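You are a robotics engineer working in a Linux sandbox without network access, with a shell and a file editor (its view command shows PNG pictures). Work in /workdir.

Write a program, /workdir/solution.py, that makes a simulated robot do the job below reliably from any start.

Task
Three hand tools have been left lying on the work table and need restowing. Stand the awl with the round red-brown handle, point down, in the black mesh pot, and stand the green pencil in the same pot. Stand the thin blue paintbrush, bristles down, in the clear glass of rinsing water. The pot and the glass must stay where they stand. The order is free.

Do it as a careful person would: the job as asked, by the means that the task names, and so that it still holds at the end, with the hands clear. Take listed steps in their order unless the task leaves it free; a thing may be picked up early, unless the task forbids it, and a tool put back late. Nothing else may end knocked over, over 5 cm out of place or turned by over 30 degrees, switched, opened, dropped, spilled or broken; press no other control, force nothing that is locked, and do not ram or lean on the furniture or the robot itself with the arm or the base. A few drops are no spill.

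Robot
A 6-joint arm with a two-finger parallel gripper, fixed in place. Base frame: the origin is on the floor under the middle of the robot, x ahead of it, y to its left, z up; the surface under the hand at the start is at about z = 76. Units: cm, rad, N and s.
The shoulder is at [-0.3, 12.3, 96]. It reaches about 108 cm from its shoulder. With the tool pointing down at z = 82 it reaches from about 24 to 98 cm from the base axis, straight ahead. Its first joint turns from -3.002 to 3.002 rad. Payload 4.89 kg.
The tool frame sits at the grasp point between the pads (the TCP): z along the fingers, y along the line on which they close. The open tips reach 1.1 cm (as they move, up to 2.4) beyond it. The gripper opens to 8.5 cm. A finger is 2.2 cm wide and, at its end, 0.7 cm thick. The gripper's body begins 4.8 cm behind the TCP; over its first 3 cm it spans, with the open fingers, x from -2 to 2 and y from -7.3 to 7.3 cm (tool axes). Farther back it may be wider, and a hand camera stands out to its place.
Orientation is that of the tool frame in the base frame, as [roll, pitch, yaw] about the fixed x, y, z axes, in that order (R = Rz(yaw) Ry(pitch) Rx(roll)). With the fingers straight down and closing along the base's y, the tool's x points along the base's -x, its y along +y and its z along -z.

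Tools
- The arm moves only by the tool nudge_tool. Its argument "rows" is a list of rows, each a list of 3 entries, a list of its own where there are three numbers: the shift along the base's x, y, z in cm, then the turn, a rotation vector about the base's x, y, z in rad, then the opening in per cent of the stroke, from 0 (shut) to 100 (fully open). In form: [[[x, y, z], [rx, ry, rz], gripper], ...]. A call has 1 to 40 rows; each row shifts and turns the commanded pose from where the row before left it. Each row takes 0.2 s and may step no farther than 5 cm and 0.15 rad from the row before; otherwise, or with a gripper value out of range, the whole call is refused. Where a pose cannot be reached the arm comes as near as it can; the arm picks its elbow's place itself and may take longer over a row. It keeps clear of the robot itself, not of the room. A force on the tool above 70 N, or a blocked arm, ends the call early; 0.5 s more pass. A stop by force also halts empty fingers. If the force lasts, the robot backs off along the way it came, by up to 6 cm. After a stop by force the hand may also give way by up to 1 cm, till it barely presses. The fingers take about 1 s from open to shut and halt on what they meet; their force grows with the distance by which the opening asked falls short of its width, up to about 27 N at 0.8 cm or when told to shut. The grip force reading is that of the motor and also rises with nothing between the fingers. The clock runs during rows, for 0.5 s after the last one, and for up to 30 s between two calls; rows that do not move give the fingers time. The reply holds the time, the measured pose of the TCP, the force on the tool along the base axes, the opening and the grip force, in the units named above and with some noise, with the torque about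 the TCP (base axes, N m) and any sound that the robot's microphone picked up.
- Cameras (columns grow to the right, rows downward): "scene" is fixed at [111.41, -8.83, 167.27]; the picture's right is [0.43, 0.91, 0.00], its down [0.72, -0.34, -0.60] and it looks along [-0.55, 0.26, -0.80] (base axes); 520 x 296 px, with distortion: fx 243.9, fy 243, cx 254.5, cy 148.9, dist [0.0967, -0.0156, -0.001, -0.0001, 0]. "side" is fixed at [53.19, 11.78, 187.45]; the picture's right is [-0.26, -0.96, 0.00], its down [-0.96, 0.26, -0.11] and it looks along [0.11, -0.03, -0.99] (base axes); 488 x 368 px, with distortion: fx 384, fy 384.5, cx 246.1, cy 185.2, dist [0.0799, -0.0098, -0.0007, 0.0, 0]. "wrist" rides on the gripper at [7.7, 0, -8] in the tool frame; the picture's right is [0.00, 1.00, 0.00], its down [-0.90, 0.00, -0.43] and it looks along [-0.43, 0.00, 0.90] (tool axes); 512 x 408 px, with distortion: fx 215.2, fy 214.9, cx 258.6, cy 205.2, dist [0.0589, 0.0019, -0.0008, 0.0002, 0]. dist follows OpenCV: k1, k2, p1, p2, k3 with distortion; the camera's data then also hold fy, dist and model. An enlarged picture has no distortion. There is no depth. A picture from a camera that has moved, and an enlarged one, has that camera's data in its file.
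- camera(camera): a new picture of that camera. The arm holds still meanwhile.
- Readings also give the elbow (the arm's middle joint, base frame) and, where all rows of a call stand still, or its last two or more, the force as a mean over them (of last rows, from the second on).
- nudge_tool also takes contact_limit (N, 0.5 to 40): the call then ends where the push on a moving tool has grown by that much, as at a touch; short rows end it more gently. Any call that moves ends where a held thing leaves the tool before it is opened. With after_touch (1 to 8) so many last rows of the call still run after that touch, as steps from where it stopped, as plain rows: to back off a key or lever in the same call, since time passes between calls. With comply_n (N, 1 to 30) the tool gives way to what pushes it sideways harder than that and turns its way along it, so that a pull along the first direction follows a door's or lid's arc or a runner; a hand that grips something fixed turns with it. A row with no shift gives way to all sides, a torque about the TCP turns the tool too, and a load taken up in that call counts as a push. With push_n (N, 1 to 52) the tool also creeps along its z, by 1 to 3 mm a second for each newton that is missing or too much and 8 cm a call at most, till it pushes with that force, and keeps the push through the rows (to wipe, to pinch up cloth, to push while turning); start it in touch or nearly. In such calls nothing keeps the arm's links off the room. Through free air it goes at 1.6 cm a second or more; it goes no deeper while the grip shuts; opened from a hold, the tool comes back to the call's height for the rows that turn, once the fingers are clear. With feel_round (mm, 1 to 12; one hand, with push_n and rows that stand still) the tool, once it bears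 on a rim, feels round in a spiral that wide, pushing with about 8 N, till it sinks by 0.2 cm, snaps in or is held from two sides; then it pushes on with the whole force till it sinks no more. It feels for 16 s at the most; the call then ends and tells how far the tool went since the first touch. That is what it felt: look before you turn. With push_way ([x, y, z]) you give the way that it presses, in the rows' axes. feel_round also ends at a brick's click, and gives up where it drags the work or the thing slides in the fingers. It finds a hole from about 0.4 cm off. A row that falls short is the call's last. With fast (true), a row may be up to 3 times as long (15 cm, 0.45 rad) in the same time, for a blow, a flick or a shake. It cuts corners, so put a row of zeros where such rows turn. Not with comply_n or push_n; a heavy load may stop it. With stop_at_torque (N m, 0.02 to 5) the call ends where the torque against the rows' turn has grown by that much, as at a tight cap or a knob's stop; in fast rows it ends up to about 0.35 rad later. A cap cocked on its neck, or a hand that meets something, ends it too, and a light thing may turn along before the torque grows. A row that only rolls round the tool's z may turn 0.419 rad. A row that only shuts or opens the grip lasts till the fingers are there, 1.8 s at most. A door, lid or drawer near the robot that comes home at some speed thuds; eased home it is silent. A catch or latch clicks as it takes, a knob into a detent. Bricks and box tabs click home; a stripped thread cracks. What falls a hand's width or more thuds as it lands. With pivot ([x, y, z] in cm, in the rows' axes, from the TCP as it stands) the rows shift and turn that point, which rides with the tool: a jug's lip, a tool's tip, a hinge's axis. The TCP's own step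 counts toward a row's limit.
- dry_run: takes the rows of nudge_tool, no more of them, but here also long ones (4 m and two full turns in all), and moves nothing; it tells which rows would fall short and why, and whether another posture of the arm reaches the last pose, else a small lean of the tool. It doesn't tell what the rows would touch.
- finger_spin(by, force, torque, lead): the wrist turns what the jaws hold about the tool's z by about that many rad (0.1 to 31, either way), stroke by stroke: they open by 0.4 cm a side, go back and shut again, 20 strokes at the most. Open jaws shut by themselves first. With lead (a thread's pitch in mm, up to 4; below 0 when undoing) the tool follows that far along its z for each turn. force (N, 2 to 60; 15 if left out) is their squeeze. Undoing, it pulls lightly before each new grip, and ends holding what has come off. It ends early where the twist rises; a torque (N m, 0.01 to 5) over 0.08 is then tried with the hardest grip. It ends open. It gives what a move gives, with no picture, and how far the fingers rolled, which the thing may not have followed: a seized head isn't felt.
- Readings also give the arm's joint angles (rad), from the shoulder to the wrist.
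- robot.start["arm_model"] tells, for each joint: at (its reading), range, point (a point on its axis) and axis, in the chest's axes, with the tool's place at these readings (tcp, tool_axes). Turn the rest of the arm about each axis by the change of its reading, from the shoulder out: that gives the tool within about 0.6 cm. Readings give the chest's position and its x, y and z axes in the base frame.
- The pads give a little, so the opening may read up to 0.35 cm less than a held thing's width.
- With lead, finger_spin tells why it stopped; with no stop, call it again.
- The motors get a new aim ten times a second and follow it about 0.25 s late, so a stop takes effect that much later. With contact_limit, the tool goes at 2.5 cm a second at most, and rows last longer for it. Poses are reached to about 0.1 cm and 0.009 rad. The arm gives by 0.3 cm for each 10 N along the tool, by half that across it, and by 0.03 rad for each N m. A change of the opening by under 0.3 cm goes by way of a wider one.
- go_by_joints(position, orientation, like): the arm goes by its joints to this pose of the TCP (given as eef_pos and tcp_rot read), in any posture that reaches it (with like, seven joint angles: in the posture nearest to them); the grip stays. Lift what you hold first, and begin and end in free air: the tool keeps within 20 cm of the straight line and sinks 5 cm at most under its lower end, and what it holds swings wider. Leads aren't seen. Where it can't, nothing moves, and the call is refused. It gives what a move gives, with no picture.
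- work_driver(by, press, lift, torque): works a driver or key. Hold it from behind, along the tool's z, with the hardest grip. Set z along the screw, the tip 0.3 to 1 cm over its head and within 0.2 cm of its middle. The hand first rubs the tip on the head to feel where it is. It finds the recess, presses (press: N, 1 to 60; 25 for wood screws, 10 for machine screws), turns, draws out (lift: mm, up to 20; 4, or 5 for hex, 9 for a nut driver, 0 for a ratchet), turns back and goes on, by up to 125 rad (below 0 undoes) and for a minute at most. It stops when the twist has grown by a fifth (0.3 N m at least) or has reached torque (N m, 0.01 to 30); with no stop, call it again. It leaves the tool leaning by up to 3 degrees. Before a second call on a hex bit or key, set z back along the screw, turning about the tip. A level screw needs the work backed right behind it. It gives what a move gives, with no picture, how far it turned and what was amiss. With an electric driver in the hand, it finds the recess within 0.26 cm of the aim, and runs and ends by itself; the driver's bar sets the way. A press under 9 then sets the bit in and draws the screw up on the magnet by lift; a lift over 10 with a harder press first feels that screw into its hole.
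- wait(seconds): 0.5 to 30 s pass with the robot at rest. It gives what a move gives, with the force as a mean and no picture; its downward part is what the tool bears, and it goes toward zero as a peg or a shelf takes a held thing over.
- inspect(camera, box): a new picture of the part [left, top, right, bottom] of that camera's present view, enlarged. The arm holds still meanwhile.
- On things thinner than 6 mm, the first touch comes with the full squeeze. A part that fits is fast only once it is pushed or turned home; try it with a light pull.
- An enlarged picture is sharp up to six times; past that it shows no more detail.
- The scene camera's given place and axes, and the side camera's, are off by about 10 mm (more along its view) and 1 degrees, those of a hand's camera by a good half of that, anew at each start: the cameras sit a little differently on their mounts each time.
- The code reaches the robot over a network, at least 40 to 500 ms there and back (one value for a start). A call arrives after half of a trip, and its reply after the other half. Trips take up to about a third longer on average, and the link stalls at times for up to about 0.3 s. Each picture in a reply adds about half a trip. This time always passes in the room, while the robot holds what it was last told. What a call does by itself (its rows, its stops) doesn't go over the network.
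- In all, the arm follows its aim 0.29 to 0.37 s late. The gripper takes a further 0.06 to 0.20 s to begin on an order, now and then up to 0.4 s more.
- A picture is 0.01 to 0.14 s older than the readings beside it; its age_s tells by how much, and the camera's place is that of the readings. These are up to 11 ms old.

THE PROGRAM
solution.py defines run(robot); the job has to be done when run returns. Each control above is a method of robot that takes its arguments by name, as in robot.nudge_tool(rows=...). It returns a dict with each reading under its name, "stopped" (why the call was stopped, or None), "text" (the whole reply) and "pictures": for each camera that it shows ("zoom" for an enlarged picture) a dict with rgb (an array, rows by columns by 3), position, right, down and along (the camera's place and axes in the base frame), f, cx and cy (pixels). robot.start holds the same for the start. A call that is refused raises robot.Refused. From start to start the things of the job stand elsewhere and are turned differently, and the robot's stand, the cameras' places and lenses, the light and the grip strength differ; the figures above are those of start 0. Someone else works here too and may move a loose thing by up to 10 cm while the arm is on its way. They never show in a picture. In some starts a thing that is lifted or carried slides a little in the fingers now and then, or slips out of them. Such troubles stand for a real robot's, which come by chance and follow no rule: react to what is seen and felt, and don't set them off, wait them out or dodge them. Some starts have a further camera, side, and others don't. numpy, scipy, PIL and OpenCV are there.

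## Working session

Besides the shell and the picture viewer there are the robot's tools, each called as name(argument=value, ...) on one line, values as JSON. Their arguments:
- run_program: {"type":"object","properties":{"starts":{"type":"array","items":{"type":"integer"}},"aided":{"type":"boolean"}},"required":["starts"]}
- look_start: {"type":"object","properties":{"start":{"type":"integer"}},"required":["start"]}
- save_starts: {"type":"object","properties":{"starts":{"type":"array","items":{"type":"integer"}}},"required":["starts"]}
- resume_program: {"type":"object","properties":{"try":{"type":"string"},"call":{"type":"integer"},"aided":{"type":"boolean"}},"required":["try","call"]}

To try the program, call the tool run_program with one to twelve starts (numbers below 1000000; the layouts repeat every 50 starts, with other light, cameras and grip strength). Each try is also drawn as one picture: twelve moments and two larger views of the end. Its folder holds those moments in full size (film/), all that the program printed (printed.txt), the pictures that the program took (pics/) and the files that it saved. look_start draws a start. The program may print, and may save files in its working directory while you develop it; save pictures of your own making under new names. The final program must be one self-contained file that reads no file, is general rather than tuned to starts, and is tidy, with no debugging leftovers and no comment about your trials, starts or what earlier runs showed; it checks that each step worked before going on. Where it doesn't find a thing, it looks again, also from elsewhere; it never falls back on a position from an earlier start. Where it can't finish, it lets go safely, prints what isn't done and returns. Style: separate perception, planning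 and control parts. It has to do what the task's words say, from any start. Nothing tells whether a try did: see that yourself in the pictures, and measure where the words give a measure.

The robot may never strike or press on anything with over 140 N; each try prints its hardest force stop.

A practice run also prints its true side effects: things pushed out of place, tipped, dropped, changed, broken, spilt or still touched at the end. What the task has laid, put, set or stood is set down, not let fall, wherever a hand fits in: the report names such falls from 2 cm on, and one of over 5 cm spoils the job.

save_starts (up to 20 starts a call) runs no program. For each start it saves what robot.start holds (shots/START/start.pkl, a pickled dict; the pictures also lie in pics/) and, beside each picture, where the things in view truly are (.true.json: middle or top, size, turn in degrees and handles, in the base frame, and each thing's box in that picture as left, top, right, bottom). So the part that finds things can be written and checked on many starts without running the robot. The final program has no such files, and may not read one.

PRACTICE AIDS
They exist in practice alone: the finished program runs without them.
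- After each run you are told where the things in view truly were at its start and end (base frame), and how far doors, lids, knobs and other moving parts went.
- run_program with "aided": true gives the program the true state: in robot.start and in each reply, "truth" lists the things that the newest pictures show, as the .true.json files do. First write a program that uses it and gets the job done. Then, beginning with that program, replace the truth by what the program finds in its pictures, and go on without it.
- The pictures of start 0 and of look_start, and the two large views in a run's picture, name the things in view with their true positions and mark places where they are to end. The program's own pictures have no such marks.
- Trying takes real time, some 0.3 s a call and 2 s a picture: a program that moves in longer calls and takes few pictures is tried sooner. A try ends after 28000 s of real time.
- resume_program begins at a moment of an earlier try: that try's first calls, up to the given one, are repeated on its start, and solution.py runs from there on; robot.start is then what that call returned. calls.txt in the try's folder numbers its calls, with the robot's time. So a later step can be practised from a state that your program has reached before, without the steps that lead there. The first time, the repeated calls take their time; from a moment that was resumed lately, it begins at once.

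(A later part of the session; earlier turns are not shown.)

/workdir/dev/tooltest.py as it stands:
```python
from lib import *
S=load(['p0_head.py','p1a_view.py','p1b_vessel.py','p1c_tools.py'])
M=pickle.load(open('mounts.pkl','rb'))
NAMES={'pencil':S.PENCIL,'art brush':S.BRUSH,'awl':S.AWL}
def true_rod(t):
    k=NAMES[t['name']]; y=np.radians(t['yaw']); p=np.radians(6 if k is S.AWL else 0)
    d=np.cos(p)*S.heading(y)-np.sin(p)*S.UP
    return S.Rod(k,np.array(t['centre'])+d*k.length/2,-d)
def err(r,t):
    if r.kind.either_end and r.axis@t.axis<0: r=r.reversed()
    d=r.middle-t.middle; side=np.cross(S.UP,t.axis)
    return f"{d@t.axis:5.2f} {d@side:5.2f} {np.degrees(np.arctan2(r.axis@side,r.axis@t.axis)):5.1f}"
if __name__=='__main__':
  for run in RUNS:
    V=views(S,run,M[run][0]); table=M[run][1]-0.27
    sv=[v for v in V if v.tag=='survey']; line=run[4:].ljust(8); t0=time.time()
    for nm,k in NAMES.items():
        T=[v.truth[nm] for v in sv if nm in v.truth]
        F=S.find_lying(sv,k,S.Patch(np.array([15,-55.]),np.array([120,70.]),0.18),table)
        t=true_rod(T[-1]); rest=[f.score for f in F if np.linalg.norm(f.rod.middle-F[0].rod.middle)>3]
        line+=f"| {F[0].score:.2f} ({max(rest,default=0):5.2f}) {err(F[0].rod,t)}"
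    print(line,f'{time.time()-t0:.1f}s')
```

```bash
cd /workdir; cat dev/p1c_tools.py
```

```text
# ======================================================================================
# Perception: the tools
# ======================================================================================

@dataclass
class Sighting:
    rod: Rod
    evidence: float   # length that looks like the tool less length that does not, over all views
    seen: float       # length in view, over all views

    @property
    def score(self):
        return self.evidence / (self.seen + 0.25 * self.rod.kind.length)


def likeness(views, kind, tips, axes):
    """Evidence and length in view for each of many placings of a tool.

    Its painted part must have the colour that its surroundings lack; the rest must be a ridge.
    """
    spacing = 0.3
    stations = np.arange(spacing / 2, kind.length, spacing)
    painted = ramp(np.minimum(stations - kind.paint.span[0], kind.paint.span[1] - stations), -spacing / 2, spacing / 2)
    radius = kind.radius(stations)
    points = tips[:, None] + stations[:, None] * axes[:, None]
    evidence, seen = np.zeros(len(tips)), np.zeros(len(tips))
    for view in views:
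        rays = points - view.camera.pos
        middle = view.project(points)
        if not view.read(view.free, middle).any():
            continue
        across = 10 * (view.project(points + 0.1 * unit(np.cross(axes[:, None], rays))) - middle)
        flank = radius + 0.12 + 1.8 * np.linalg.norm(rays, axis=2) / view.focal[0]
        left, inner_left, inner_right, right = (
            (middle + offset[..., None] * across).astype(np.float32)
            for offset in (-flank, -0.65 * radius, 0.65 * radius, flank))
        paint = view.painted(kind.paint)
        inner = [view.read(paint, pixels) for pixels in (inner_left, middle, inner_right)]
        beside = np.maximum(view.read(paint, left), view.read(paint, right))
        contrast = np.maximum(np.mean(inner, axis=0) - beside, 0)
        colour = ramp(np.array(inner), 0, 0.8).mean(axis=0) * 1.3 * contrast / (contrast + 0.45)
        tone = view.read(view.tone, middle)
        ridge = np.maximum(((tone - view.read(view.tone, left)) * (tone - view.read(view.tone, right))).mean(axis=2), 0)
        free = view.read(view.free, middle)
        has_colour = ramp((free * painted * colour).sum(axis=1) / ((free * painted).sum(axis=1) + 1), 0.15, 0.5)
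        bare = has_colour[:, None] * (0.7 * ridge / (ridge + 0.03) - 0.25 - 0.7 * colour)
        evidence += spacing * (free * (painted * (colour - 0.35) + (1 - painted) * bare)).sum(axis=1)
        seen += spacing * free.sum(axis=1)
    return evidence, seen


def likeliest(views, rods):
    evidence, seen = likeness(views, rods[0].kind, np.array([rod.tip for rod in rods]),
                              np.array([rod.axis for rod in rods]))
    best = np.argmax(evidence)
    return Sighting(rods[best], evidence[best], seen[best])


def fit_rod(views, rod, station, freedoms, stiffness=0.0):
    """Shift a placing, from coarse to fine, till it is most like the views.

    A freedom is a first step, as the shifts of the tip and of the station, which keeps its distance
    from the tip. Stiffness is the evidence that it costs to go one such step from the given placing.
    """
    ends, freedoms = rod.at(np.array([0.0, station])), np.array(freedoms)
    grid = np.array(list(product((0, -1, 1, -2, 2), repeat=len(freedoms))), float)
    values = np.zeros(len(freedoms))
    for scale in (1, 0.5, 0.25, 0.1):
        tried = values + scale * grid
        tips, pivots = (ends + np.tensordot(tried, freedoms, 1)).transpose(1, 0, 2)
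        axes = unit(pivots - tips)
        evidence, seen = likeness(views, rod.kind, pivots - station * axes, axes)
        best = np.argmax(evidence - (stiffness * tried ** 2).sum(axis=1))
        values = tried[best]
    return Sighting(Rod(rod.kind, pivots[best] - station * axes[best], axes[best]), evidence[best], seen[best])


def lying_rod(kind, table, place, azimuth):
    """The tool lying with the middle of its painted part over the place and its tail toward the azimuth."""
    slope = (kind.rest[1] - kind.rest[0]) / kind.length
    axis = np.sqrt(1 - slope ** 2) * heading(azimuth) + slope * UP
    return Rod(kind, np.r_[(place - np.mean(kind.paint.span) * axis)[:2], table + kind.rest[0]], axis)


def painted_spots(views, kind, patch, height, count):
    """Places where a streak of the tool's colour and size stands out at this height."""
    total, cover = 0, 0
    for view in views:
        image, valid = view.level_picture(patch, height, ramp(view.painted(kind.paint), 0, 1.5))
        total, cover = total + image * valid, cover + valid
    paint = (total / (cover + 0.3)).astype(np.float32)
    half = np.ptp(kind.paint.span) / 2
    cells = int((half + 1.5) / patch.step)
    offset = Patch(np.zeros(2), np.full(2, 2 * cells + 0.5), 1).points(0) - (cells, cells, 0)
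    response = np.zeros_like(paint)
    for azimuth in np.linspace(0, np.pi, 24, endpoint=False):
        along, across = (patch.step * offset @ heading(a) for a in (azimuth, azimuth + np.pi / 2))
        outside = np.maximum(np.abs(along) - half, np.abs(across) - kind.radius(np.mean(kind.paint.span)))
        core, border = outside < 0.1, (outside > 0.4) & (outside < 1.2)
        kernel = core / core.sum() - border / border.sum()
        response = np.maximum(response, cv2.filter2D(paint, -1, kernel, borderType=cv2.BORDER_CONSTANT))
    spots = []
    for _ in range(count):
        _, best, _, cell = cv2.minMaxLoc(response)
        if best > 0.06:
            spots.append(patch.place(cell, height))
        cv2.circle(response, cell, int(4 / patch.step), 0, -1)
    return spots


def fit_lying(views, rod):
    along = unit(rod.axis * (1, 1, 0))
    side = np.cross(UP, along)
    return fit_rod(views, rod, np.mean(rod.kind.paint.span),
                   [(0.7 * along, 0.7 * along), (0.25 * side, 0.25 * side), (0.4 * side, 0 * side)])


def find_lying(views, kind, patch, table, count=4):
    """Sightings of the tool lying on the patch, best first."""
    height = lying_rod(kind, table, np.zeros(3), 0).at(np.mean(kind.paint.span))[2]
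    found = []
    for spot in painted_spots(views, kind, patch, height, count):
        first = likeliest(views, [lying_rod(kind, table, spot, a) for a in np.radians(np.arange(0, 360, 2.5))]).rod
        other_way = lying_rod(kind, table, spot, np.arctan2(-first.axis[1], -first.axis[0]))
        found.append(max((fit_lying(views, rod) for rod in (first, other_way)), key=lambda seen: seen.evidence))
    return sorted(found, key=lambda seen: -seen.score)


def fit_held(view, held):
    """The held tool, given and found in the base frame.

    The camera sees a slide much as it sees a swing between the pads. The tool's weight tells them
    apart: it slides tip first, and swings away from the camera.
    """
    side = view.hand.rot[:, 1]
    away = np.cross(side, held.axis)
    away *= np.sign(away @ view.hand.rot[:, 2])
    station = (view.hand.pos + 1.5 * view.hand.rot[:, 2] - held.tip) @ held.axis
    fits = []
    for way, freedom, stiffness in ((-held.axis, (1.1 * held.axis, 1.1 * held.axis), 0.05),
                                    (away, (1.3 * away, 0 * away), 0.3)):
        fit = fit_rod([view], held, station, [freedom, (0.2 * side, 0.08 * side)], np.array([stiffness, 0.01]))
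        fits.append((fit.evidence - 2 * max(0.0, (held.tip - fit.rod.tip) @ way - 0.3), fit))
    return max(fits, key=lambda entry: entry[0])[1]


def standing_rod(kind, foot, azimuth, skew=0.0):
    """The tool at rest in its vessel: shaft on the rim at the azimuth, tip at the wall across, or skew of that."""
    vessel = kind.vessel
    tip = foot + vessel.floor * UP - (vessel.floor_radius - kind.radius(0)) * heading(azimuth + skew)
    reach = vessel.bore - 1.2 * kind.radius(1.2 * (vessel.height - vessel.floor))
    return Rod(kind, tip, unit(foot + vessel.height * UP + reach * heading(azimuth) - tip))


def find_standing(views, kind, foot):
    """The likeliest way for the tool to be standing in its vessel, tip down."""
    first = likeliest(views, [standing_rod(kind, foot, azimuth, skew) for azimuth, skew in
                              product(np.radians(np.arange(0, 360, 5)), np.radians(np.arange(-60, 61, 15)))]).rod
    x, y = 0.25 * np.eye(3)[:2]
    return fit_rod(views, first, 1.2 * kind.vessel.height, [(x, 0 * x), (y, 0 * y), (0 * x, x), (0 * y, y)], 0.02)
```

```bash
cd /workdir; cat dev/p2_plan.py
```

```text
# ======================================================================================
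# Planning
# ======================================================================================

CRUISE = 12.0   # height over the table at which things are carried


def placed(spheres, pose):
    return np.column_stack([pose.apply(spheres[:, :3]), spheres[:, 3]])


def sphere_gap(some, others):
    return (distance(some[:, None, :3], others[:, :3]) - some[:, None, 3] - others[:, 3]).min()


def vessel_gap(spheres, kind, foot):
    out = distance(spheres[:, :2], foot[:2]) - kind.radius
    over = spheres[:, 2] - foot[2] - kind.height
    signed = np.hypot(np.maximum(out, 0), np.maximum(over, 0)) + np.minimum(np.maximum(out, over), 0)
    return (signed - spheres[:, 3]).min()


class Kinematics:
    """Closed-form kinematics of the arm in its starting posture (elbow up, wrist outward)."""

    def __init__(self, start):
        model = start["arm_model"]
        point = np.array(model["point"]) + start["chest position"]
        tcp = np.array(model["tcp"]) + start["chest position"]
        across = np.array(model["axis"][1])

        def in_plane(v):
            return np.linalg.norm(v - (v @ across) * across)

        self.base = point[0]
        self.offset = (point[5] - point[0]) @ across
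        self.upper, self.fore = in_plane(point[3] - point[1]), in_plane(point[4] - point[3])
        self.wrist = abs((point[6] - point[5]) @ model["axis"][5])
        self.hand = abs((tcp - point[5]) @ model["axis"][6])
        self.low, self.high = np.delete(np.array(model["range"]), 2, axis=0).T
        self.low[2], self.low[4], self.high[4] = 0.2, 0.4, np.pi - 0.4   # off the singular postures

    @staticmethod
    def _plane(base_angle):
        out = heading(base_angle)
        return np.array([-out[1], out[0], 0.0]), lambda a: np.sin(a) * out + np.cos(a) * UP

    def joints(self, pose):
        """Joint angles that give the pose, or None where there are none within the limits."""
        x, _, z = pose.rot.T
        centre = pose.pos - self.hand * z - self.base
        radius = np.hypot(*centre[:2])
        if radius < self.offset + 8:
            return None
        base = np.arctan2(centre[1], centre[0]) - np.arcsin(self.offset / radius)
        across, along = self._plane(base)
        link = np.arctan2(z @ heading(base), z[2]) % (2 * np.pi) - np.pi / 2
        target = centre - self.wrist * along(link)
        out, up = target @ heading(base), target[2]
        cosine = (out ** 2 + up ** 2 - self.upper ** 2 - self.fore ** 2) / (2 * self.upper * self.fore)
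        if abs(cosine) > 1:
            return None
        elbow = np.arccos(cosine)
        shoulder = np.arctan2(out, up) - np.arctan2(self.fore * np.sin(elbow), self.upper + self.fore * cosine)
        roll = np.arctan2(pose.rot[:, 1] @ along(link), -x @ along(link))
        q = np.array([base, shoulder, elbow, shoulder + elbow - link + np.pi / 2,
                      np.arccos(np.clip(z @ across, -1, 1)), roll])
        return q if self.margin(q) > 0 else None

    def margin(self, q):
        return min((q - self.low).min(), (self.high - q).min())

    def axes(self, q):
        """Tool axes at these joint angles."""
        across, along = self._plane(q[0])
        link = q[1] + q[2] - q[3] + np.pi / 2
        z = np.sin(q[4]) * along(link + np.pi / 2) + np.cos(q[4]) * across
        x = turn(z * q[5]) @ -along(link)
        return np.column_stack([x, np.cross(z, x), z])

    def spheres(self, q):
        """Forearm and wrist as spheres."""
        across, along = self._plane(q[0])
        link = along(q[1] + q[2] - q[3] + np.pi / 2)
        elbow = self.base + self.upper * along(q[1])
        first = elbow + self.fore * along(q[1] + q[2])
        second = first + self.offset * across
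        points = [first + (elbow - first) * t for t in (0.15, 0.3, 0.45, 0.6)]
        points += [first + across * t for t in (-2, 3, 8)] + [second + link * t for t in (-2, 3, 8)]
        return np.column_stack([points, np.full(len(points), 5.2)])


@dataclass
class Grasp:
    pose: Pose      # where the fingers shut
    hover: Pose     # above it, clear of the vessels
    opening: float
    held: Rod       # the tool in the tool frame
    cost: float


@dataclass(frozen=True)
class Slot:
    """A way to stand a tool in its vessel."""
    azimuth: float  # toward which it will lean
    offset: float   # of its plane from the vessel's middle
    roll: float     # of the hand about it
    slant: float    # from plumb as it goes in


@dataclass
class Stand:
    view: Pose      # the camera sees the tool and the whole vessel
    entry: Pose     # tip over the vessel's mouth
    inside: Pose    # tip under the rim
    down: Pose      # tip on the floor
    leaning: list   # from there till the shaft is nearly on the rim
    away: Pose      # fingers drawn back from the tool


def pinched(rod):
    """A tool that lies between the pads (tool frame), as it is once they have shut on it."""
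    station = (np.array([0, 0, 1.8]) - rod.tip) @ rod.axis
    axis = unit(rod.axis * (1, 0, 1))
    return Rod(rod.kind, rod.at(station) * (1, 0, 1) - station * axis, axis)


class Planner:
    def __init__(self, kinematics, world):
        self.arm, self.world = kinematics, world
        self.shunned = []   # poses that led to a setback

    def gap(self, spheres, ignore=None):
        """Least distance from the spheres to the vessels and to the tools that stand in them."""
        gaps = [vessel_gap(spheres, kind, foot) for kind, foot in self.world.vessels.items() if kind is not ignore]
        gaps += [sphere_gap(spheres, rod.spheres()) for rod in self.world.standing.values()]
        return min(gaps, default=np.inf)

    def clearance(self, pose, width):
        """Room round the hand and the arm at a pose; minus infinity if it is out of reach."""
        q = self.arm.joints(pose)
        if q is None:
            return -np.inf
        fingers, body = hand_spheres(width)
        bulk = np.vstack([placed(body, pose), self.arm.spheres(q)])
        over_table = (bulk[:, 2] - bulk[:, 3]).min() - self.world.table
        return min(self.gap(np.vstack([bulk, placed(fingers, pose)])), over_table + 1.0)

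    def strain(self, pose, q_now):
        """Cost of a pose: far from the present joint angles, near their limits, or tried in vain."""
        q = self.arm.joints(pose)
        return (0.15 * np.abs(q - q_now).sum() + 6 * max(0.0, 0.3 - self.arm.margin(q))
                + 1.5 * sum(pose.is_near(other, 4, 0.25) for other in self.shunned))

    # ---- free moves

    def route(self, start, q_start, goal, width, held):
        """Poses from start to goal, arched as high as is needed to clear everything."""
        q_goal = self.arm.joints(goal)
        if q_goal is None:
            raise Setback("the goal of a move is out of reach")
        count = int(max(distance(goal.pos, start.pos) / 3, np.abs(q_goal - q_start).max() / 0.1)) + 1
        shares = np.linspace(0, 1, count + 1)[1:]
        axes = [self.arm.axes(q_start + (q_goal - q_start) * t) for t in shares]

        def room(pose):
            spheres = placed(np.vstack(hand_spheres(width)), pose)
            gap = self.clearance(pose, width)
            if held is not None:
                spheres = np.vstack([spheres, held.moved(pose).spheres()])
                gap = min(gap, self.gap(spheres))
            return min(gap, (spheres[:, 2] - spheres[:, 3]).min() - self.world.table - 8.5)

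        wanted = min(2.5, room(goal) - 0.1, max(room(start), -10) - 0.1)
        inward = unit(level(self.arm.base - (start.pos + goal.pos) / 2))
        for rise, pull in sorted(product((0, 3, 6, 10, 15, 21), (0, 5, 11, 18)), key=sum):
            arch = rise * UP + pull * inward
            poses = [Pose(start.pos + (goal.pos - start.pos) * t + arch * min(1, 4 * t, 4 - 4 * t), rot)
                     for t, rot in zip(shares, axes)]
            if all(room(pose) >= wanted for pose in poses):
                rolls = [q_start[5]] + [self.arm.joints(pose)[5] for pose in poses]
                if np.abs(np.diff(rolls)).max() < 1:
                    return poses[:-1] + [goal]
        raise Setback("there is no clear way for a move")

    def way_up(self, pose, width, held):
        """Poses straight up, as far as the arm reaches, till the hand and its load are over the rims."""
        spheres = placed(np.vstack(hand_spheres(width)), pose)
        if held is not None:
            spheres = np.vstack([spheres, held.moved(pose).spheres()])
        rise = self.world.table + CRUISE + 1 - (spheres[:, 2] - spheres[:, 3]).min()
        poses = (pose.shifted(height * UP) for height in np.arange(2, rise + 2, 2))
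        return list(takewhile(lambda up: self.arm.joints(up) is not None, poses))

    # ---- looking

    @staticmethod
    def viewpoint(target, reach, azimuth, lean):
        """The hand pose that shows the target over the fingers, from so far off and off plumb."""
        rot = hand_axes(azimuth, lean)
        return Pose(target - rot @ (HAND_CAMERA + reach * np.array([-0.15, 0, 0.99])), rot)

    def survey(self, q_now, tour):
        """Viewpoints over the ground that the arm can reach; each tour has others."""
        poses = []
        for bearing, out, twist, lean in ((-22, 70, -30, 14), (-16, 86, 60, 0), (3, 80, 120, 14), (22, 80, 30, -8),
                                          (44, 62, -40, 8), (46, 46, -120, 16), (20, 50, -60, -6), (0, 58, 30, 18)):
            bearing = np.radians(bearing + (0, -14, 14)[tour % 3])
            target = level(self.arm.base) + out * heading(bearing) + self.world.table * UP
            pose = self.viewpoint(target, 45, bearing + np.pi + (-1) ** tour * np.radians(twist), np.radians(lean))
            nearer = (pose.shifted(-pull * heading(bearing)) for pull in range(0, 30, 3))
            poses += [p for p in nearer if self.clearance(p.shifted(3 * UP), STROKE) > 2][:1]
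        first = min(range(len(poses)), key=lambda i: np.abs(self.arm.joints(poses[i]) - q_now)[:3].sum())
        return poses[first:] + poses[:first]

    def two_sides(self, target, reach, q_now):
        """Two viewpoints that show the target from different sides."""
        bearing = np.arctan2(target[1] - self.arm.base[1], target[0] - self.arm.base[0])
        options = []
        for twist, lean in product(np.linspace(-2.8, 2.8, 9), (-0.35, -0.15, -0.55, -0.8)):
            pose = self.viewpoint(target, reach, bearing + np.pi + twist, lean)
            if self.clearance(pose, STROKE) > 3:
                options.append((pose, 2 * abs(lean + 0.35)))
        if not options:
            raise Setback("there is no viewpoint within reach")
        first = min(options, key=lambda option: option[1] + self.strain(option[0], q_now))[0]

        def cost(option):
            apart = distance(option[0].apply(HAND_CAMERA), first.apply(HAND_CAMERA)) / reach
            return option[1] + self.strain(option[0], self.arm.joints(first)) + 6 * max(0.0, 0.5 - apart)

        return first, min(options, key=cost)[0]

    # ---- picking up

    def grasp_pose(self, rod, station, tilt, roll, opening):
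        """The hand leans along the lying tool, camera on the tip's side, pads low about it."""
        kind = rod.kind
        ahead = unit(level(-rod.axis))
        rot = turn(ahead * roll) @ hand_axes(np.arctan2(ahead[1], ahead[0]), tilt)
        x, _, z = rot.T
        grip = rod.at(station)
        lowest = self.world.table + kind.finger_height + abs(np.sin(roll)) * (opening / 2 + 0.7)
        depth = max(grip[2] - lowest, 0.2) / np.cos(roll)
        bite = min(depth / max(np.tan(tilt), 1e-3), 2 * PAD_HALF_WIDTH) - depth * np.tan(tilt)
        corner = grip - ahead * bite / 2 - depth * (turn(ahead * roll) @ UP)
        return Pose(corner + PAD_HALF_WIDTH * x - finger_reach(2 * kind.radius(station)) * z, rot)

    def grasp(self, lying, q_now):
        """The best way to pick up a lying tool."""
        kind = lying.kind
        others = [rod.spheres() for rod in self.world.lying.values() if rod.kind is not kind]
        rods = (lying, lying.reversed()) if kind.either_end else (lying,)
        rolls = (0, 8, -8, 16, -16) if kind.radius(kind.grips[0]) > 1 else (0,)
        best = None
        for tilt, roll, swing, (rank, station), (narrow, opening), rod in product(
                (40, 48, 32, 22, 10, 0), rolls, (0, 9, -9), enumerate(kind.grips), enumerate(kind.openings), rods):
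            cost = abs(tilt - 40) / 15 + abs(roll) / 8 + abs(swing) / 6 + 0.3 * rank + 0.6 * narrow
            if best is not None and cost > best.cost:
                continue
            rod = rod.swung(station, np.radians(swing))   # the shutting pads will turn it so
            pose = self.grasp_pose(rod, station, np.radians(tilt), np.radians(roll), opening)
            column = [pose.shifted(height * UP) for height in np.linspace(0, CRUISE, 6)]
            rooms = list(takewhile(np.isfinite, (self.clearance(p, opening) for p in column)))
            if len(rooms) < 3 or min(rooms) < 0.6:
                continue
            hover = column[len(rooms) - 1]
            beside = min((sphere_gap(placed(hand_spheres(opening)[0], pose), other) for other in others), default=1)
            cost += (1.5 * max(0.0, 2.5 - min(rooms)) + 4 * max(0.0, 0.6 - beside) + 0.4 * (len(column) - len(rooms))
                     + max(self.strain(pose, q_now), self.strain(hover, q_now)))
            if best is None or cost < best.cost:
                best = Grasp(pose, hover, opening, rod.moved(pose.inverse()), cost)
        if best is None:
            raise Setback(f"the hand cannot get at the {kind.name}")
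        return best

    # ---- standing up

    def stand(self, held, slot):
        """Hand poses that bring the held tool into the slot."""
        kind, vessel = held.kind, held.kind.vessel
        out, side = heading(slot.azimuth), heading(slot.azimuth + np.pi / 2)
        foot = self.world.vessels[vessel] + slot.offset * side
        mouth, depth = foot + vessel.height * UP, vessel.height - vessel.floor
        low = np.sqrt((vessel.floor_radius - kind.radius(0.5) - 0.8) ** 2 - slot.offset ** 2)
        high = np.sqrt((vessel.bore - 1.15 * kind.radius(1.15 * depth) - 0.45) ** 2 - slot.offset ** 2)
        on_floor, full_slant = foot + vessel.floor * UP - low * out, np.arctan2(low + high, depth)
        held_side = unit(np.array([0, 1, 0]) - held.axis[1] * held.axis)
        held_axes = np.column_stack([held.axis, held_side, np.cross(held.axis, held_side)])

        def hand(tip, slant):
            axis = np.cos(slant) * UP + np.sin(slant) * out
            across = turn(axis * slot.roll) @ side
            rot = np.column_stack([axis, across, np.cross(axis, across)]) @ held_axes.T
            return Pose(tip - rot @ held.tip, rot)

        slant = min(slot.slant, full_slant)
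        leaning = [hand(on_floor + 0.25 * UP, angle) for angle in np.linspace(slant, full_slant, 4)]
        view = hand(mouth + 5.5 * UP, max(slant, np.arccos(-held.axis[2]) - np.radians(40)))
        camera, sight = view.apply(HAND_CAMERA), view.rot[:, 2]
        view = view.shifted(mouth - camera - sight * (mouth[2] - camera[2]) / sight[2])
        return Stand(view, hand(mouth + 3 * UP, slant), hand(mouth - 2 * UP + 0.2 * level(on_floor - mouth), slant),
                     hand(on_floor, slant), leaning, leaning[-1].shifted(2 * UP - 5 * leaning[-1].rot[:, 2]))

    def slot_cost(self, held, width, slot, q_now):
        """How tight the way into the slot is for the hand and for the tool; infinite where there is none."""
        way = self.stand(held, slot)
        rooms = []
        for pose, spread in ((way.view, 0), (way.entry, 0), (way.down.shifted(-UP), 0),
                             (way.leaning[-1], 2), (way.away, 2), (way.away.shifted(3 * UP), 2)):
            rooms.append(self.clearance(pose, width + spread))
            if rooms[-1] < 0.3:
                return np.inf
        halfway = way.down.shifted((way.inside.pos - way.down.pos) / 2)
        passing = min(self.gap(held.moved(pose).spheres(), ignore=held.kind.vessel)
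                      for pose in (way.view, way.entry, way.inside, halfway, way.down, *way.leaning[1:]))
        return (1.5 * max(0.0, 1.6 - min(rooms)) + 5 * max(0.0, 0.9 - passing)
                + max(self.strain(pose, q_now) for pose in (way.view, way.down, way.leaning[-1], way.away)))

    def slot(self, held, width, q_now):
        """The best slot for the held tool: upright and square to the hand if there is room for that."""
        shared = any(kind.vessel is held.kind.vessel for kind in self.world.standing)
        best, least = None, np.inf
        for slant, roll in product(np.radians((10, 30)), np.radians((0, 25, -25, 55, -55))):
            awkward = 2 * slant + 1.5 * abs(roll)
            for azimuth, offset in product(np.radians(np.arange(0, 360, 15)), (-1.7, 1.7) if shared else (0.0,)):
                if awkward + 0.3 < least:
                    slot = Slot(azimuth, offset, roll, slant)
                    cost = awkward + self.slot_cost(held, width, slot, q_now)
                    if cost < least:
                        best, least = slot, cost
        if best is None:
            raise Setback(f"there is no way into the {held.kind.vessel.name}")
        return best
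```

```bash
cd /workdir; cat dev/p3_ctrl.py dev/p4_job.py
```

```text
# ======================================================================================
# Control
# ======================================================================================

MAX_ROWS, ROW_SHIFT, ROW_TURN = 40, 4.0, 0.13


class Hand:
    """Moves the arm and the fingers, and keeps the newest readings."""

    def __init__(self, robot):
        self.robot, self.reading = robot, robot.start
        self.opening = float(np.clip(100 * robot.start["width"] / STROKE, 0, 100))

    @property
    def pose(self):
        return Pose(np.array(self.reading["eef_pos"]),
                    Rotation.from_euler("xyz", self.reading["tcp_rot"]).as_matrix())

    @property
    def joints(self):
        return np.delete(self.reading["joint angles"], 2)

    @property
    def width(self):
        return self.reading["width"]

    def _rows(self, poses, step):
        rows, last = [], self.pose
        for pose in poses:
            shift, twist = pose.pos - last.pos, rotvec(pose.rot @ last.rot.T)
            count = int(max(np.linalg.norm(shift) / step, np.linalg.norm(twist) / ROW_TURN)) + 1
            rows += [[(shift / count).tolist(), (twist / count).tolist(), self.opening]] * count
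            last = pose
        return rows

    def can_follow(self, poses):
        """Whether the robot's own check finds every pose within reach."""
        rows = self._rows(poses, ROW_SHIFT)
        if len(rows) > MAX_ROWS:
            rows = self._rows(poses[len(poses) % 2 == 0::2], ROW_SHIFT)
        return "would fall short" not in self.robot.dry_run(rows=rows[:MAX_ROWS])

    def follow(self, poses, step=ROW_SHIFT, **options):
        """Go through the poses; returns why the arm stopped early, or None."""
        rows = self._rows(poses, step)
        for first in range(0, len(rows), MAX_ROWS):
            self.reading = self.robot.nudge_tool(rows=rows[first:first + MAX_ROWS], **options)
            if self.reading["stopped"]:
                return self.reading["stopped"]
        return None

    def go(self, poses, step=ROW_SHIFT):
        """A move through free air, which has to arrive."""
        stopped = self.follow(poses, step)
        if not stopped and not self.pose.is_near(poses[-1], 0.5, 0.03):
            stopped = self.follow(poses[-1:], step)
        if stopped or not self.pose.is_near(poses[-1], 1.0, 0.06):
            raise Setback(f"a move did not arrive ({stopped or 'it fell short'})")

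    def feel(self, poses, force=3.0, step=2.0):
        """A slow move that ends at a touch; tells whether it ended early."""
        return self.follow(poses, step, contact_limit=force) is not None

    def set_width(self, width):
        self.opening = float(np.clip(100 * width / STROKE, 0, 100))
        self.reading = self.robot.nudge_tool(rows=[[[0, 0, 0], [0, 0, 0], self.opening]])

    def rest(self, seconds=0.5):
        self.reading = self.robot.wait(seconds=seconds)


class Eyes:
    """Takes pictures with the hand camera."""

    def __init__(self, robot, hand):
        self.robot, self.hand, self.mount = robot, hand, np.zeros(6)

    def _view(self, picture):
        return View(picture, self.hand.pose, self.hand.width, self.mount)

    def look(self):
        return self._view(self.robot.camera(camera="wrist")["pictures"]["wrist"])

    def enlarge(self, view, point, reach):
        """A picture of what lies within this reach of a point of the present view."""
        half = reach * view.focal[0] / distance(point, view.camera.pos)
        box = np.clip(view.project(point[None]) + [[-half], [half]], 0, view.rgb.shape[1::-1])
        return self._view(self.robot.inspect(camera="wrist", box=box.astype(int).ravel().tolist())["pictures"]["zoom"])


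# ======================================================================================
# The job
# ======================================================================================

GROUND = Patch(np.array([10.0, -60.0]), np.array([120.0, 75.0]), 0.18)   # all that the arm can reach of the table
RIM_SEEN, MESH_TEXTURE = 0.33, 0.05
TOOL_SEEN, TOOL_STANDING, TOOL_HELD = 0.17, 0.12, 0.08
MAX_SETBACKS, MAX_TOURS, MAX_CHECKS = 10, 5, 4


class Job:
    def __init__(self, robot):
        self.robot, self.world = robot, World()
        self.hand = Hand(robot)
        self.eyes = Eyes(robot, self.hand)
        self.planner = Planner(Kinematics(robot.start), self.world)
        self.tours = 0
        self.calibrated = False
        self.leads = {kind: [] for kind in TOOLS}   # places at which to look for a tool that is not in sight
        self.doubted = set()                        # vessels that were not seen where they had been
        self.setbacks = dict.fromkeys(TOOLS, 0)
        self.held = None                            # the tool in the hand, in the tool frame
        self.grasp = self.slot = None

    def run(self):
        try:
            for _ in range(MAX_CHECKS):
                while self.tools_to_do():
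                    self.attempt(self.stow, self.tools_to_do()[0])
                if self.attempt(self.check_all) and not self.tools_to_do():
                    break
        finally:
            self.attempt(self.put_back)
            self.attempt(self.rise)
        for kind in TOOLS:
            print(f"{'Done' if kind in self.world.standing else 'NOT DONE'}: the {kind.name} in the {kind.vessel.name}")

    def tools_to_do(self):
        """The tool in the hand comes first, and one that keeps giving trouble comes last."""
        kinds = [kind for kind in TOOLS if kind not in self.world.standing and self.setbacks[kind] < MAX_SETBACKS]
        return sorted(kinds, key=lambda kind: (self.held is None or self.held.kind is not kind,
                                               self.setbacks[kind] // 3))

    def attempt(self, step, *kinds):
        """Do a step; after a setback, get the hand out of the way. Tells whether the step worked."""
        try:
            step(*kinds)
            return True
        except (Setback, self.robot.Refused) as trouble:
            print(f"Setback: {trouble}")
            for kind in kinds:
                self.setbacks[kind] += 1
        if step != self.recover:
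            self.attempt(self.recover)
        return False

    def stow(self, kind):
        if self.held is not None and self.held.kind is not kind:
            self.put_back()
        if kind.vessel not in self.world.vessels:
            self.survey()
        for vessel in sorted(self.doubted, key=lambda vessel: vessel.name):
            self.check_vessel(vessel)
        if kind.vessel not in self.world.vessels:
            raise Setback(f"the {kind.vessel.name} was not found")
        if self.held is None and kind not in self.world.lying and kind not in self.world.standing:
            self.search(kind)
        if kind in self.world.standing:
            return
        if self.held is None:
            self.pick_up(kind)
        self.stand_up()
        self.check_vessel(kind.vessel)
        if kind not in self.world.standing:
            raise Setback(f"the {kind.name} is not seen standing in the {kind.vessel.name}")

    # ---- moving

    def travel(self, goal):
        try:
            poses = self.planner.route(self.hand.pose, self.hand.joints, goal, self.hand.width, self.held)
            if not self.hand.can_follow(poses):
                raise Setback("the arm cannot follow a move")
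            self.hand.go(poses)
        except Setback:
            if self.held is None or self.grips(self.held.kind):
                self.planner.shunned.append(goal)
            raise

    def rise(self):
        poses = self.planner.way_up(self.hand.pose, self.hand.width, self.held)
        if poses:
            self.hand.feel(poses, force=8)

    def grips(self, kind):
        """Whether the gap between the fingers is that of this tool."""
        widths = 2 * kind.radius(np.array(kind.grips))
        return 0.55 * widths.min() < self.hand.width < widths.max() + 0.3

    def recover(self):
        self.hand.rest(1.0)
        if self.held is not None and not self.grips(self.held.kind):
            kind, fallen_from = self.held.kind, self.held.moved(self.hand.pose).middle
            print(f"The {kind.name} has left the fingers")
            self.leads[kind] = [level(fallen_from) + self.world.table * UP]
            if distance(level(fallen_from), level(self.world.vessels.get(kind.vessel, np.inf))) < 12:
                self.doubted.add(kind.vessel)
            self.held = None
            self.hand.set_width(self.hand.width + 2)
            self.hand.feel([self.hand.pose.shifted(UP - 4 * self.hand.pose.rot[:, 2])], force=8)
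        self.rise()

    # ---- finding things

    def look_from(self, poses):
        """Views from those of the poses that the arm gets to."""
        if self.held is None and self.hand.width < STROKE - 0.5:
            self.hand.set_width(STROKE)
        views = []
        for pose in poses:
            if self.attempt(self.travel_to(pose)):
                views.append(self.eyes.look())
        if len(views) < 2:
            raise Setback("the arm did not get to its viewpoints")
        return views

    def travel_to(self, pose):
        return lambda: self.travel(pose)

    def look_round(self, target, reach):
        return self.look_from(self.planner.two_sides(target, reach, self.hand.joints))

    def survey(self):
        """Look over the whole table for whatever is missing."""
        if self.tours == MAX_TOURS:
            raise Setback("the table has been searched in vain")
        self.tours += 1
        views = self.look_from(self.planner.survey(self.hand.joints, self.tours - 1))
        if not self.calibrated:
            mount, surface, agreed = calibrate(views, GROUND, self.world.table + MAT)
            if agreed < 60:
                raise Setback("the views of the table do not agree")
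            self.eyes.mount, self.world.table, self.calibrated = mount, surface - MAT, True
        for kind in TOOLS:
            if kind not in self.world.lying and kind not in self.world.standing:
                sightings = find_lying(views, kind, GROUND, self.world.table)
                self.leads[kind] = [seen.rod.middle for seen in sightings if seen.score > 0][:3]
                if sightings and sightings[0].score > TOOL_SEEN and (self.held is None or self.held.kind is not kind):
                    self.world.lying[kind] = sightings[0].rod
        if len(self.world.vessels) < 2:
            for score, middle in find_rims(views, GROUND, self.world.table + (POT.rim + GLASS.rim) / 2, 1.0, 5):
                known = any(distance(level(middle), level(foot)) < 6 for foot in self.world.vessels.values())
                if len(self.world.vessels) < 2 and not known:
                    self.attempt(lambda: self.identify_vessel(middle))

    def identify_vessel(self, middle):
        """Look closely at what may be a rim, and tell mesh from glass."""
        views = self.look_round(middle - 3 * UP, 30)
        score, middle = find_rims(views, Patch.about(middle, 8, 0.1), middle[2], 0.3)[0]
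        if score < RIM_SEEN:
            return
        foot = level(middle) + self.world.table * UP
        texture = mesh_texture(self.eyes.enlarge(views[-1], foot + 6 * UP, 7), foot)
        kind = POT if texture > MESH_TEXTURE else GLASS
        if kind not in self.world.vessels:
            self.world.vessels[kind] = foot
            self.take_stock(views, kind)

    def check_vessel(self, vessel):
        """Look from two sides where the vessel is and what stands in it."""
        if vessel in self.world.vessels:
            self.take_stock(self.look_round(self.world.vessels[vessel] + 9 * UP, 33), vessel)
        self.doubted.discard(vessel)

    def take_stock(self, views, vessel):
        score, foot = max(rims_about(views, self.world, vessel), key=lambda rim: rim[0], default=(0, None))
        if score < RIM_SEEN:
            del self.world.vessels[vessel]
        else:
            self.world.vessels[vessel] = foot
        for kind in TOOLS:
            if kind.vessel is not vessel or (self.held is not None and self.held.kind is kind):
                continue
            seen = find_standing(views, kind, foot) if vessel in self.world.vessels else None
            if seen is not None and seen.score > TOOL_STANDING:
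                self.world.standing[kind] = seen.rod
                self.world.lying.pop(kind, None)
            elif kind in self.world.standing:
                self.leads[kind] = [level(self.world.standing.pop(kind).middle) + self.world.table * UP]

    def check_all(self):
        for vessel in (GLASS, POT):
            self.check_vessel(vessel)

    def search(self, kind):
        """Find a tool that is not in sight: near where it may be, else all over the table."""
        if not self.leads[kind]:
            self.survey()
        while self.leads[kind] and kind not in self.world.lying:
            lead = self.leads[kind].pop(0)
            sightings = find_lying(self.look_round(lead, 38), kind, Patch.about(lead, 28, 0.15), self.world.table)
            if sightings and sightings[0].score > TOOL_SEEN:
                self.world.lying[kind] = sightings[0].rod
        if kind not in self.world.lying:
            self.doubted.add(kind.vessel)
            raise Setback(f"the {kind.name} was not found")

    def watch_vessels(self, view, vessels):
        """Make sure that those of the vessels that are in view stand where they stood."""
        for vessel in vessels:
            if vessel in self.world.vessels and rim_in_view(view, self.world, vessel) > 0.6:
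                foot = confirm_vessel(view, self.world, vessel)
                if foot is None:
                    self.doubted.add(vessel)
                    self.planner.shunned.append(view.hand)
                    raise Setback(f"the {vessel.name} is not seen where it stood")

    # ---- picking up

    def lose_sight_of(self, kind, why):
        self.leads[kind] = [self.world.lying.pop(kind).middle]
        raise Setback(f"the {kind.name} {why}")

    def hover_over(self, kind):
        """Go over the tool till a look from there bears out the planned grasp."""
        grasp = self.planner.grasp(self.world.lying[kind], self.hand.joints)
        for _ in range(4):
            if abs(self.hand.width - grasp.opening) > 0.3:
                self.hand.set_width(grasp.opening)
            self.travel(grasp.hover)
            view = self.eyes.look()
            sightings = find_lying([view], kind, Patch.about(self.world.lying[kind].middle, 22, 0.15), self.world.table, 2)
            if not sightings or sightings[0].score < TOOL_SEEN:
                self.lose_sight_of(kind, "is not where it lay")
            self.world.lying[kind] = sightings[0].rod
            self.watch_vessels(view, (POT, GLASS))
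            last, grasp = grasp, self.planner.grasp(sightings[0].rod, self.hand.joints)
            if grasp.hover.is_near(last.hover, 2.0, 0.12) and grasp.opening == last.opening:
                self.hand.go([grasp.hover])
                return grasp
        raise Setback(f"the looks at the {kind.name} do not agree")

    def reach_down(self, kind, grasp):
        """Lower the open fingers round the tool; for a thin one, feel for the table."""
        blocked = self.hand.feel([grasp.pose.shifted(1.2 * UP)])
        if not blocked:
            thin = kind.finger_height < MAT
            touched = self.hand.feel([grasp.pose.shifted(-0.6 * thin * UP)], step=0.25)
            blocked = touched and self.hand.pose.pos[2] > grasp.pose.pos[2] + 0.55
            if touched:
                self.hand.go([self.hand.pose.shifted(0.08 * UP)])
        if blocked:
            self.planner.shunned.append(grasp.pose)
            self.doubted.update(self.world.vessels)
            raise Setback(f"the hand met something on its way down to the {kind.name}")

    def pick_up(self, kind):
        grasp = self.hover_over(kind)
        width = 2 * kind.radius(kind.grips[0])
        try:
            slot = self.planner.slot(grasp.held, width, self.planner.arm.joints(grasp.hover))
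        except Setback:
            self.planner.shunned.append(grasp.pose)
            raise
        self.reach_down(kind, grasp)
        planned = self.world.lying[kind]
        if planned.axis @ grasp.pose.rot[:, 0] > 0:
            planned = planned.reversed()
        seen = fit_lying([self.eyes.look()], planned)
        between = seen.rod.moved(self.hand.pose.inverse())
        held = pinched(between)
        aside = abs(between.at((np.array([0, 0, 1.8]) - between.tip) @ between.axis)[1])
        if seen.score < TOOL_SEEN or aside > (grasp.opening - width) / 2 or distance(held.tip, grasp.held.tip) > 1.2:
            self.lose_sight_of(kind, "is not between the fingers")
        self.hand.set_width(0)
        if not self.grips(kind):
            self.hand.set_width(grasp.opening)
            self.planner.shunned.append(grasp.pose)
            self.lose_sight_of(kind, "was missed")
        del self.world.lying[kind]
        self.held, self.grasp, self.slot = held, replace(grasp, pose=self.hand.pose), slot
        self.hand.go([grasp.hover], step=3.0)

    def put_back(self):
        """Lay the held tool down where it was picked up."""
        if self.held is None:
            return
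        kind = self.held.kind
        self.travel(self.grasp.hover)
        self.hand.feel([self.grasp.pose.shifted(0.1 * UP)], force=8)
        self.leads[kind] = [self.held.moved(self.hand.pose).middle]
        self.held = None
        self.hand.set_width(self.grasp.opening)
        self.rise()

    # ---- standing up

    def plan_stand(self):
        """Keep to the chosen slot while it is good, and choose another once it is not."""
        if self.planner.slot_cost(self.held, self.hand.width, self.slot, self.hand.joints) > 2.5:
            self.slot = self.planner.slot(self.held, self.hand.width, self.hand.joints)
        return self.planner.stand(self.held, self.slot)

    def require_grip(self):
        if not self.grips(self.held.kind):
            raise Setback(f"the {self.held.kind.name} is no longer held")

    def line_up(self):
        """Bring the tool to the vessel, and see how the two lie."""
        kind = self.held.kind
        self.require_grip()
        self.travel(self.plan_stand().view)
        view = self.eyes.look()
        seen = fit_held(view, self.held.moved(view.hand))
        if seen.score < TOOL_HELD:
            self.hand.rest()
            self.require_grip()
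            self.put_back()
            raise Setback(f"the {kind.name} is not seen as it was gripped")
        self.held = pinched(seen.rod.moved(view.hand.inverse()))
        self.watch_vessels(view, (kind.vessel,))
        return self.plan_stand()

    def stand_up(self):
        kind, hand = self.held.kind, self.hand
        way = self.line_up()
        self.travel(way.entry)
        if hand.feel([way.inside]):
            self.require_grip()
            self.doubted.add(kind.vessel)
            raise Setback(f"the {kind.name} met something at the mouth of the {kind.vessel.name}")
        self.watch_vessels(self.eyes.look(), (kind.vessel,))
        touched = hand.feel([way.down.shifted(1.2 * UP)]) or hand.feel([way.down.shifted(-1.2 * UP)], 2.5, 0.25)
        self.require_grip()
        short = hand.pose.pos[2] - way.down.pos[2]
        if not touched or short > 2.5:
            self.doubted.add(kind.vessel)
            self.planner.shunned.append(way.down)
            raise Setback(f"the {kind.name} did not meet the floor of the {kind.vessel.name}")
        self.held = self.held.shifted(-short * self.held.axis)
        way = self.planner.stand(self.held, self.slot)
        hand.feel(way.leaning, force=4)
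        self.require_grip()
        self.world.standing[kind] = standing_rod(kind, self.world.vessels[kind.vessel], self.slot.azimuth)
        self.held = None
        self.doubted.add(kind.vessel)
        hand.set_width(hand.width + 2)
        hand.rest()
        hand.go([way.away, way.away.shifted(3 * UP)], step=2.0)


def run(robot):
    Job(robot).run()
```

```bash
cd /workdir; cat dev/t_log.py dev/lib.py dev/showi.py dev/tr.sh dev/standtest.py; cat runs/011_start4/printed.txt; python dev/showi.py dev/m1.png 2 1.5 011_start4:30,31,34,35
```

```text
import pickle as _pickle, sys as _sys, time as _time
_run = run
def run(robot):
    log = []; out = open('trace.txt', 'w')
    def pr(*a): print(f"[{state['t']:6.1f}]", *a, file=out, flush=True)
    state = {'t': 0.0, 'reading': robot.start}
    class Proxy:
        Refused = robot.Refused; start = robot.start
        def __getattr__(self, name):
            def call(**kw):
                r = getattr(robot, name)(**kw)
                who = []; f = _sys._getframe(1)
                while f: who.append(f.f_code.co_name); f = f.f_back
                who = [w for w in who if w in Job.__dict__ and w not in ('attempt', 'run', 'stow', 'look_from', 'look_round')]
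                if 'eef_pos' in r:
                    state['reading'] = r; state['t'] = r['time']
                    pr(name, who[:2], len(kw.get('rows', [])), r['eef_pos'], 'w', r['width'], 'f', r['contact_force'], (r['stopped'] or '')[:60], r.get('sound', ''))
                if r.get('pictures'):
                    log.append((who[-1] + ' ' + who[0] + (' zoom' if name == 'inspect' else ''), r, state['reading'])); pr('PICTURE', len(log) - 1, log[-1][0])
                    for t in r.get('truth', []):
                        if job.held is not None and t['name'].split()[-1] in job.held.kind.name: pr('    TRUTH held', t['name'], t['centre'], 'believed', job.held.moved(job.hand.pose).middle.round(2))
                        if t['name'] in ('tool pot', 'rinsing glass') and t['centre'] != state.get(t['name']): pr('    TRUTH', t['name'], t['centre']); state[t['name']] = t['centre']
                return r
            return call
    g = globals()
    def wrap(name, show):
        f = g[name]
        def h(*a, **k):
            t = _time.process_time(); r = f(*a, **k); pr('   ', name, show(r, *a), f'cpu {_time.process_time() - t:.2f}'); return r
        g[name] = h
    sg = lambda s: f"{s.rod.kind.name} score {s.score:.2f} mid {s.rod.middle.round(1)} axis {s.rod.axis.round(2)}"
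    wrap('find_lying', lambda r, *a: [sg(s) for s in r[:2]])
    wrap('find_standing', lambda r, *a: sg(r))
    wrap('fit_held', lambda r, v, h: sg(r) + f" tip moved {(r.rod.tip - h.tip).round(2)}")
    wrap('find_rims', lambda r, *a: [(round(s, 2), m.round(2).tolist()) for s, m in r[:3]])
    wrap('mesh_texture', lambda r, *a: round(r, 3))
    wrap('rim_in_view', lambda r, *a: round(float(r), 2))
    wrap('calibrate', lambda r, *a: (r[0].round(3), round(r[1], 2), r[2]))
    import builtins
    g['print'] = lambda *a, **k: builtins.print(*a, **k) if k else (pr('>>>', *a), builtins.print(*a) if 'Done' not in str(a[0]) else None)
    job = Job(Proxy())
    try:
        job.run()
    finally:
        _pickle.dump(log, open('log.pkl', 'wb')); _pickle.dump((job.eyes.mount, job.world.table), open('mount.pkl', 'wb'))
import sys,pickle,numpy as np,cv2,time,types,glob
def load(parts):
    m=types.ModuleType('S'); sys.modules['S']=m
    exec(compile(''.join(open(f'/workdir/dev/{p}').read() for p in parts),'S','exec'),m.__dict__); return m
import os
DEG=int(os.environ.get('DEG',0))
def views(S,run,mount=np.zeros(6)):
    rs=np.random.RandomState(DEG*100+int(run.split('start')[1])); cast=rs.uniform(0.88,1.12,3)*rs.uniform(0.55,1.1); sg=rs.uniform(0.3,1.0)
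    out=[]
    for tag,r,st in pickle.load(open(f'/workdir/runs/{run}/log.pkl','rb')):
        p=r['pictures'].get('wrist') or r['pictures'].get('zoom')
        if p is None: continue
        if DEG: p=dict(p,rgb=np.clip(cv2.GaussianBlur(p['rgb'].astype(np.float32),(0,0),sg)*cast+rs.randn(*p['rgb'].shape)*2,0,255).round())
        pose=S.Pose(np.array(st['eef_pos']),S.Rotation.from_euler('xyz',st['tcp_rot']).as_matrix())
        v=S.View(p,pose,st['width'],mount); v.tag=tag; v.truth={t['name']:t for t in r.get('truth',[])}; out.append(v)
    return out
RUNS=['006_start0']+[f'007_start{s}' for s in (2,3,4,5,6,7,8,9,10,11,15,19)]
import sys,pickle,cv2,numpy as np
# usage: showi.py out ncol scale run:i,j ...
out=sys.argv[1]; n=int(sys.argv[2]); sc=float(sys.argv[3]); ims=[]
for a in sys.argv[4:]:
    run,tags=a.split(':'); L=pickle.load(open(f'/workdir/runs/{run}/log.pkl','rb'))
    for i in map(int,tags.split(',')):
        tag,r,st=L[i]
        p=list(r['pictures'].values())[0]; im=cv2.resize(np.ascontiguousarray(p['rgb'][:,:,::-1]),None,fx=sc,fy=sc,interpolation=cv2.INTER_AREA)
        cv2.putText(im,f'{run[4:]} {i} '+tag.split()[-1],(5,14),0,0.45,(0,255,255),1); ims.append(im)
H=max(i.shape[0] for i in ims);W=max(i.shape[1] for i in ims)
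ims=[np.pad(i,((0,H-i.shape[0]),(0,W-i.shape[1]),(0,0))) for i in ims]
while len(ims)%n: ims.append(ims[0]*0)
cv2.imwrite(out,np.vstack([np.hstack(ims[i:i+n]) for i in range(0,len(ims),n)]))
# usage: tr.sh run from to
awk -v a=$2 -v b=$3 '{t=substr($0,2,6)+0} t>=a && t<=b' /workdir/runs/$1/trace.txt | sed 's/nudge_tool //; s/ cpu .*//; s/the force on the tool changed by as much.*/TOUCH/; s/the force on the tool changed.*/TOUCH/' | cut -c1-${4:-170}
from tooltest import *
import collections
D=collections.defaultdict(list)
for run in RUNS:
    V=views(S,run,M[run][0]); table=M[run][1]-0.27; T={}
    for v in V:
        T.update(v.truth)
        if 'zoom' in v.tag or not any(w in v.tag for w in ('after','close','awl view')): continue
        for nm,k in NAMES.items():
            vn='tool pot' if k.vessel is S.POT else 'rinsing glass'
            if (k.vessel is S.GLASS)!=('glass' in v.tag or 'brush' in v.tag) or (v.tag.startswith('awl view') and k is S.AWL): continue
            foot=np.array(T[vn]['centre'][:2]+[table]); c=np.array(T[nm]['centre'])
            present=c[2]>80 and np.linalg.norm((c-foot)[:2])<5
            t0=time.time(); f=S.find_standing([v],k,foot); dt=time.time()-t0
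            da=(np.degrees(np.arctan2(f.rod.axis[1],f.rod.axis[0]))-T[nm]['yaw'])%180; da=min(da,180-da)
            D[nm,v.tag if present else 'absent'].append([f.score,f.evidence,np.linalg.norm(f.rod.middle-c) if present else 0,da if present else 0])
            if present and (f.score<0.05 or np.linalg.norm(f.rod.middle-c)>1.2) or not present and f.score>0.05: print(run,v.tag,nm,present,round(f.score,2),(f.rod.middle-c).round(1),round(da))
for key,d in sorted(D.items()):
    d=np.array(d); print(str(key).ljust(36),' | '.join(f'{n} {a:5.2f} {m:5.2f} {b:5.2f}' for n,a,m,b in zip(('score','ev','err','az'),d.min(0),np.median(d,0),d.max(0))))
print(dt)
Setback: the awl is not seen standing in the mesh pot
Setback: the awl was not found
Setback: the awl is not where it lay
Setback: the awl is not where it lay
Setback: the arm cannot follow a move
Setback: the arm did not get to its viewpoints
Setback: the awl was not found
Setback: the arm cannot follow a move
Setback: the arm did not get to its viewpoints
```

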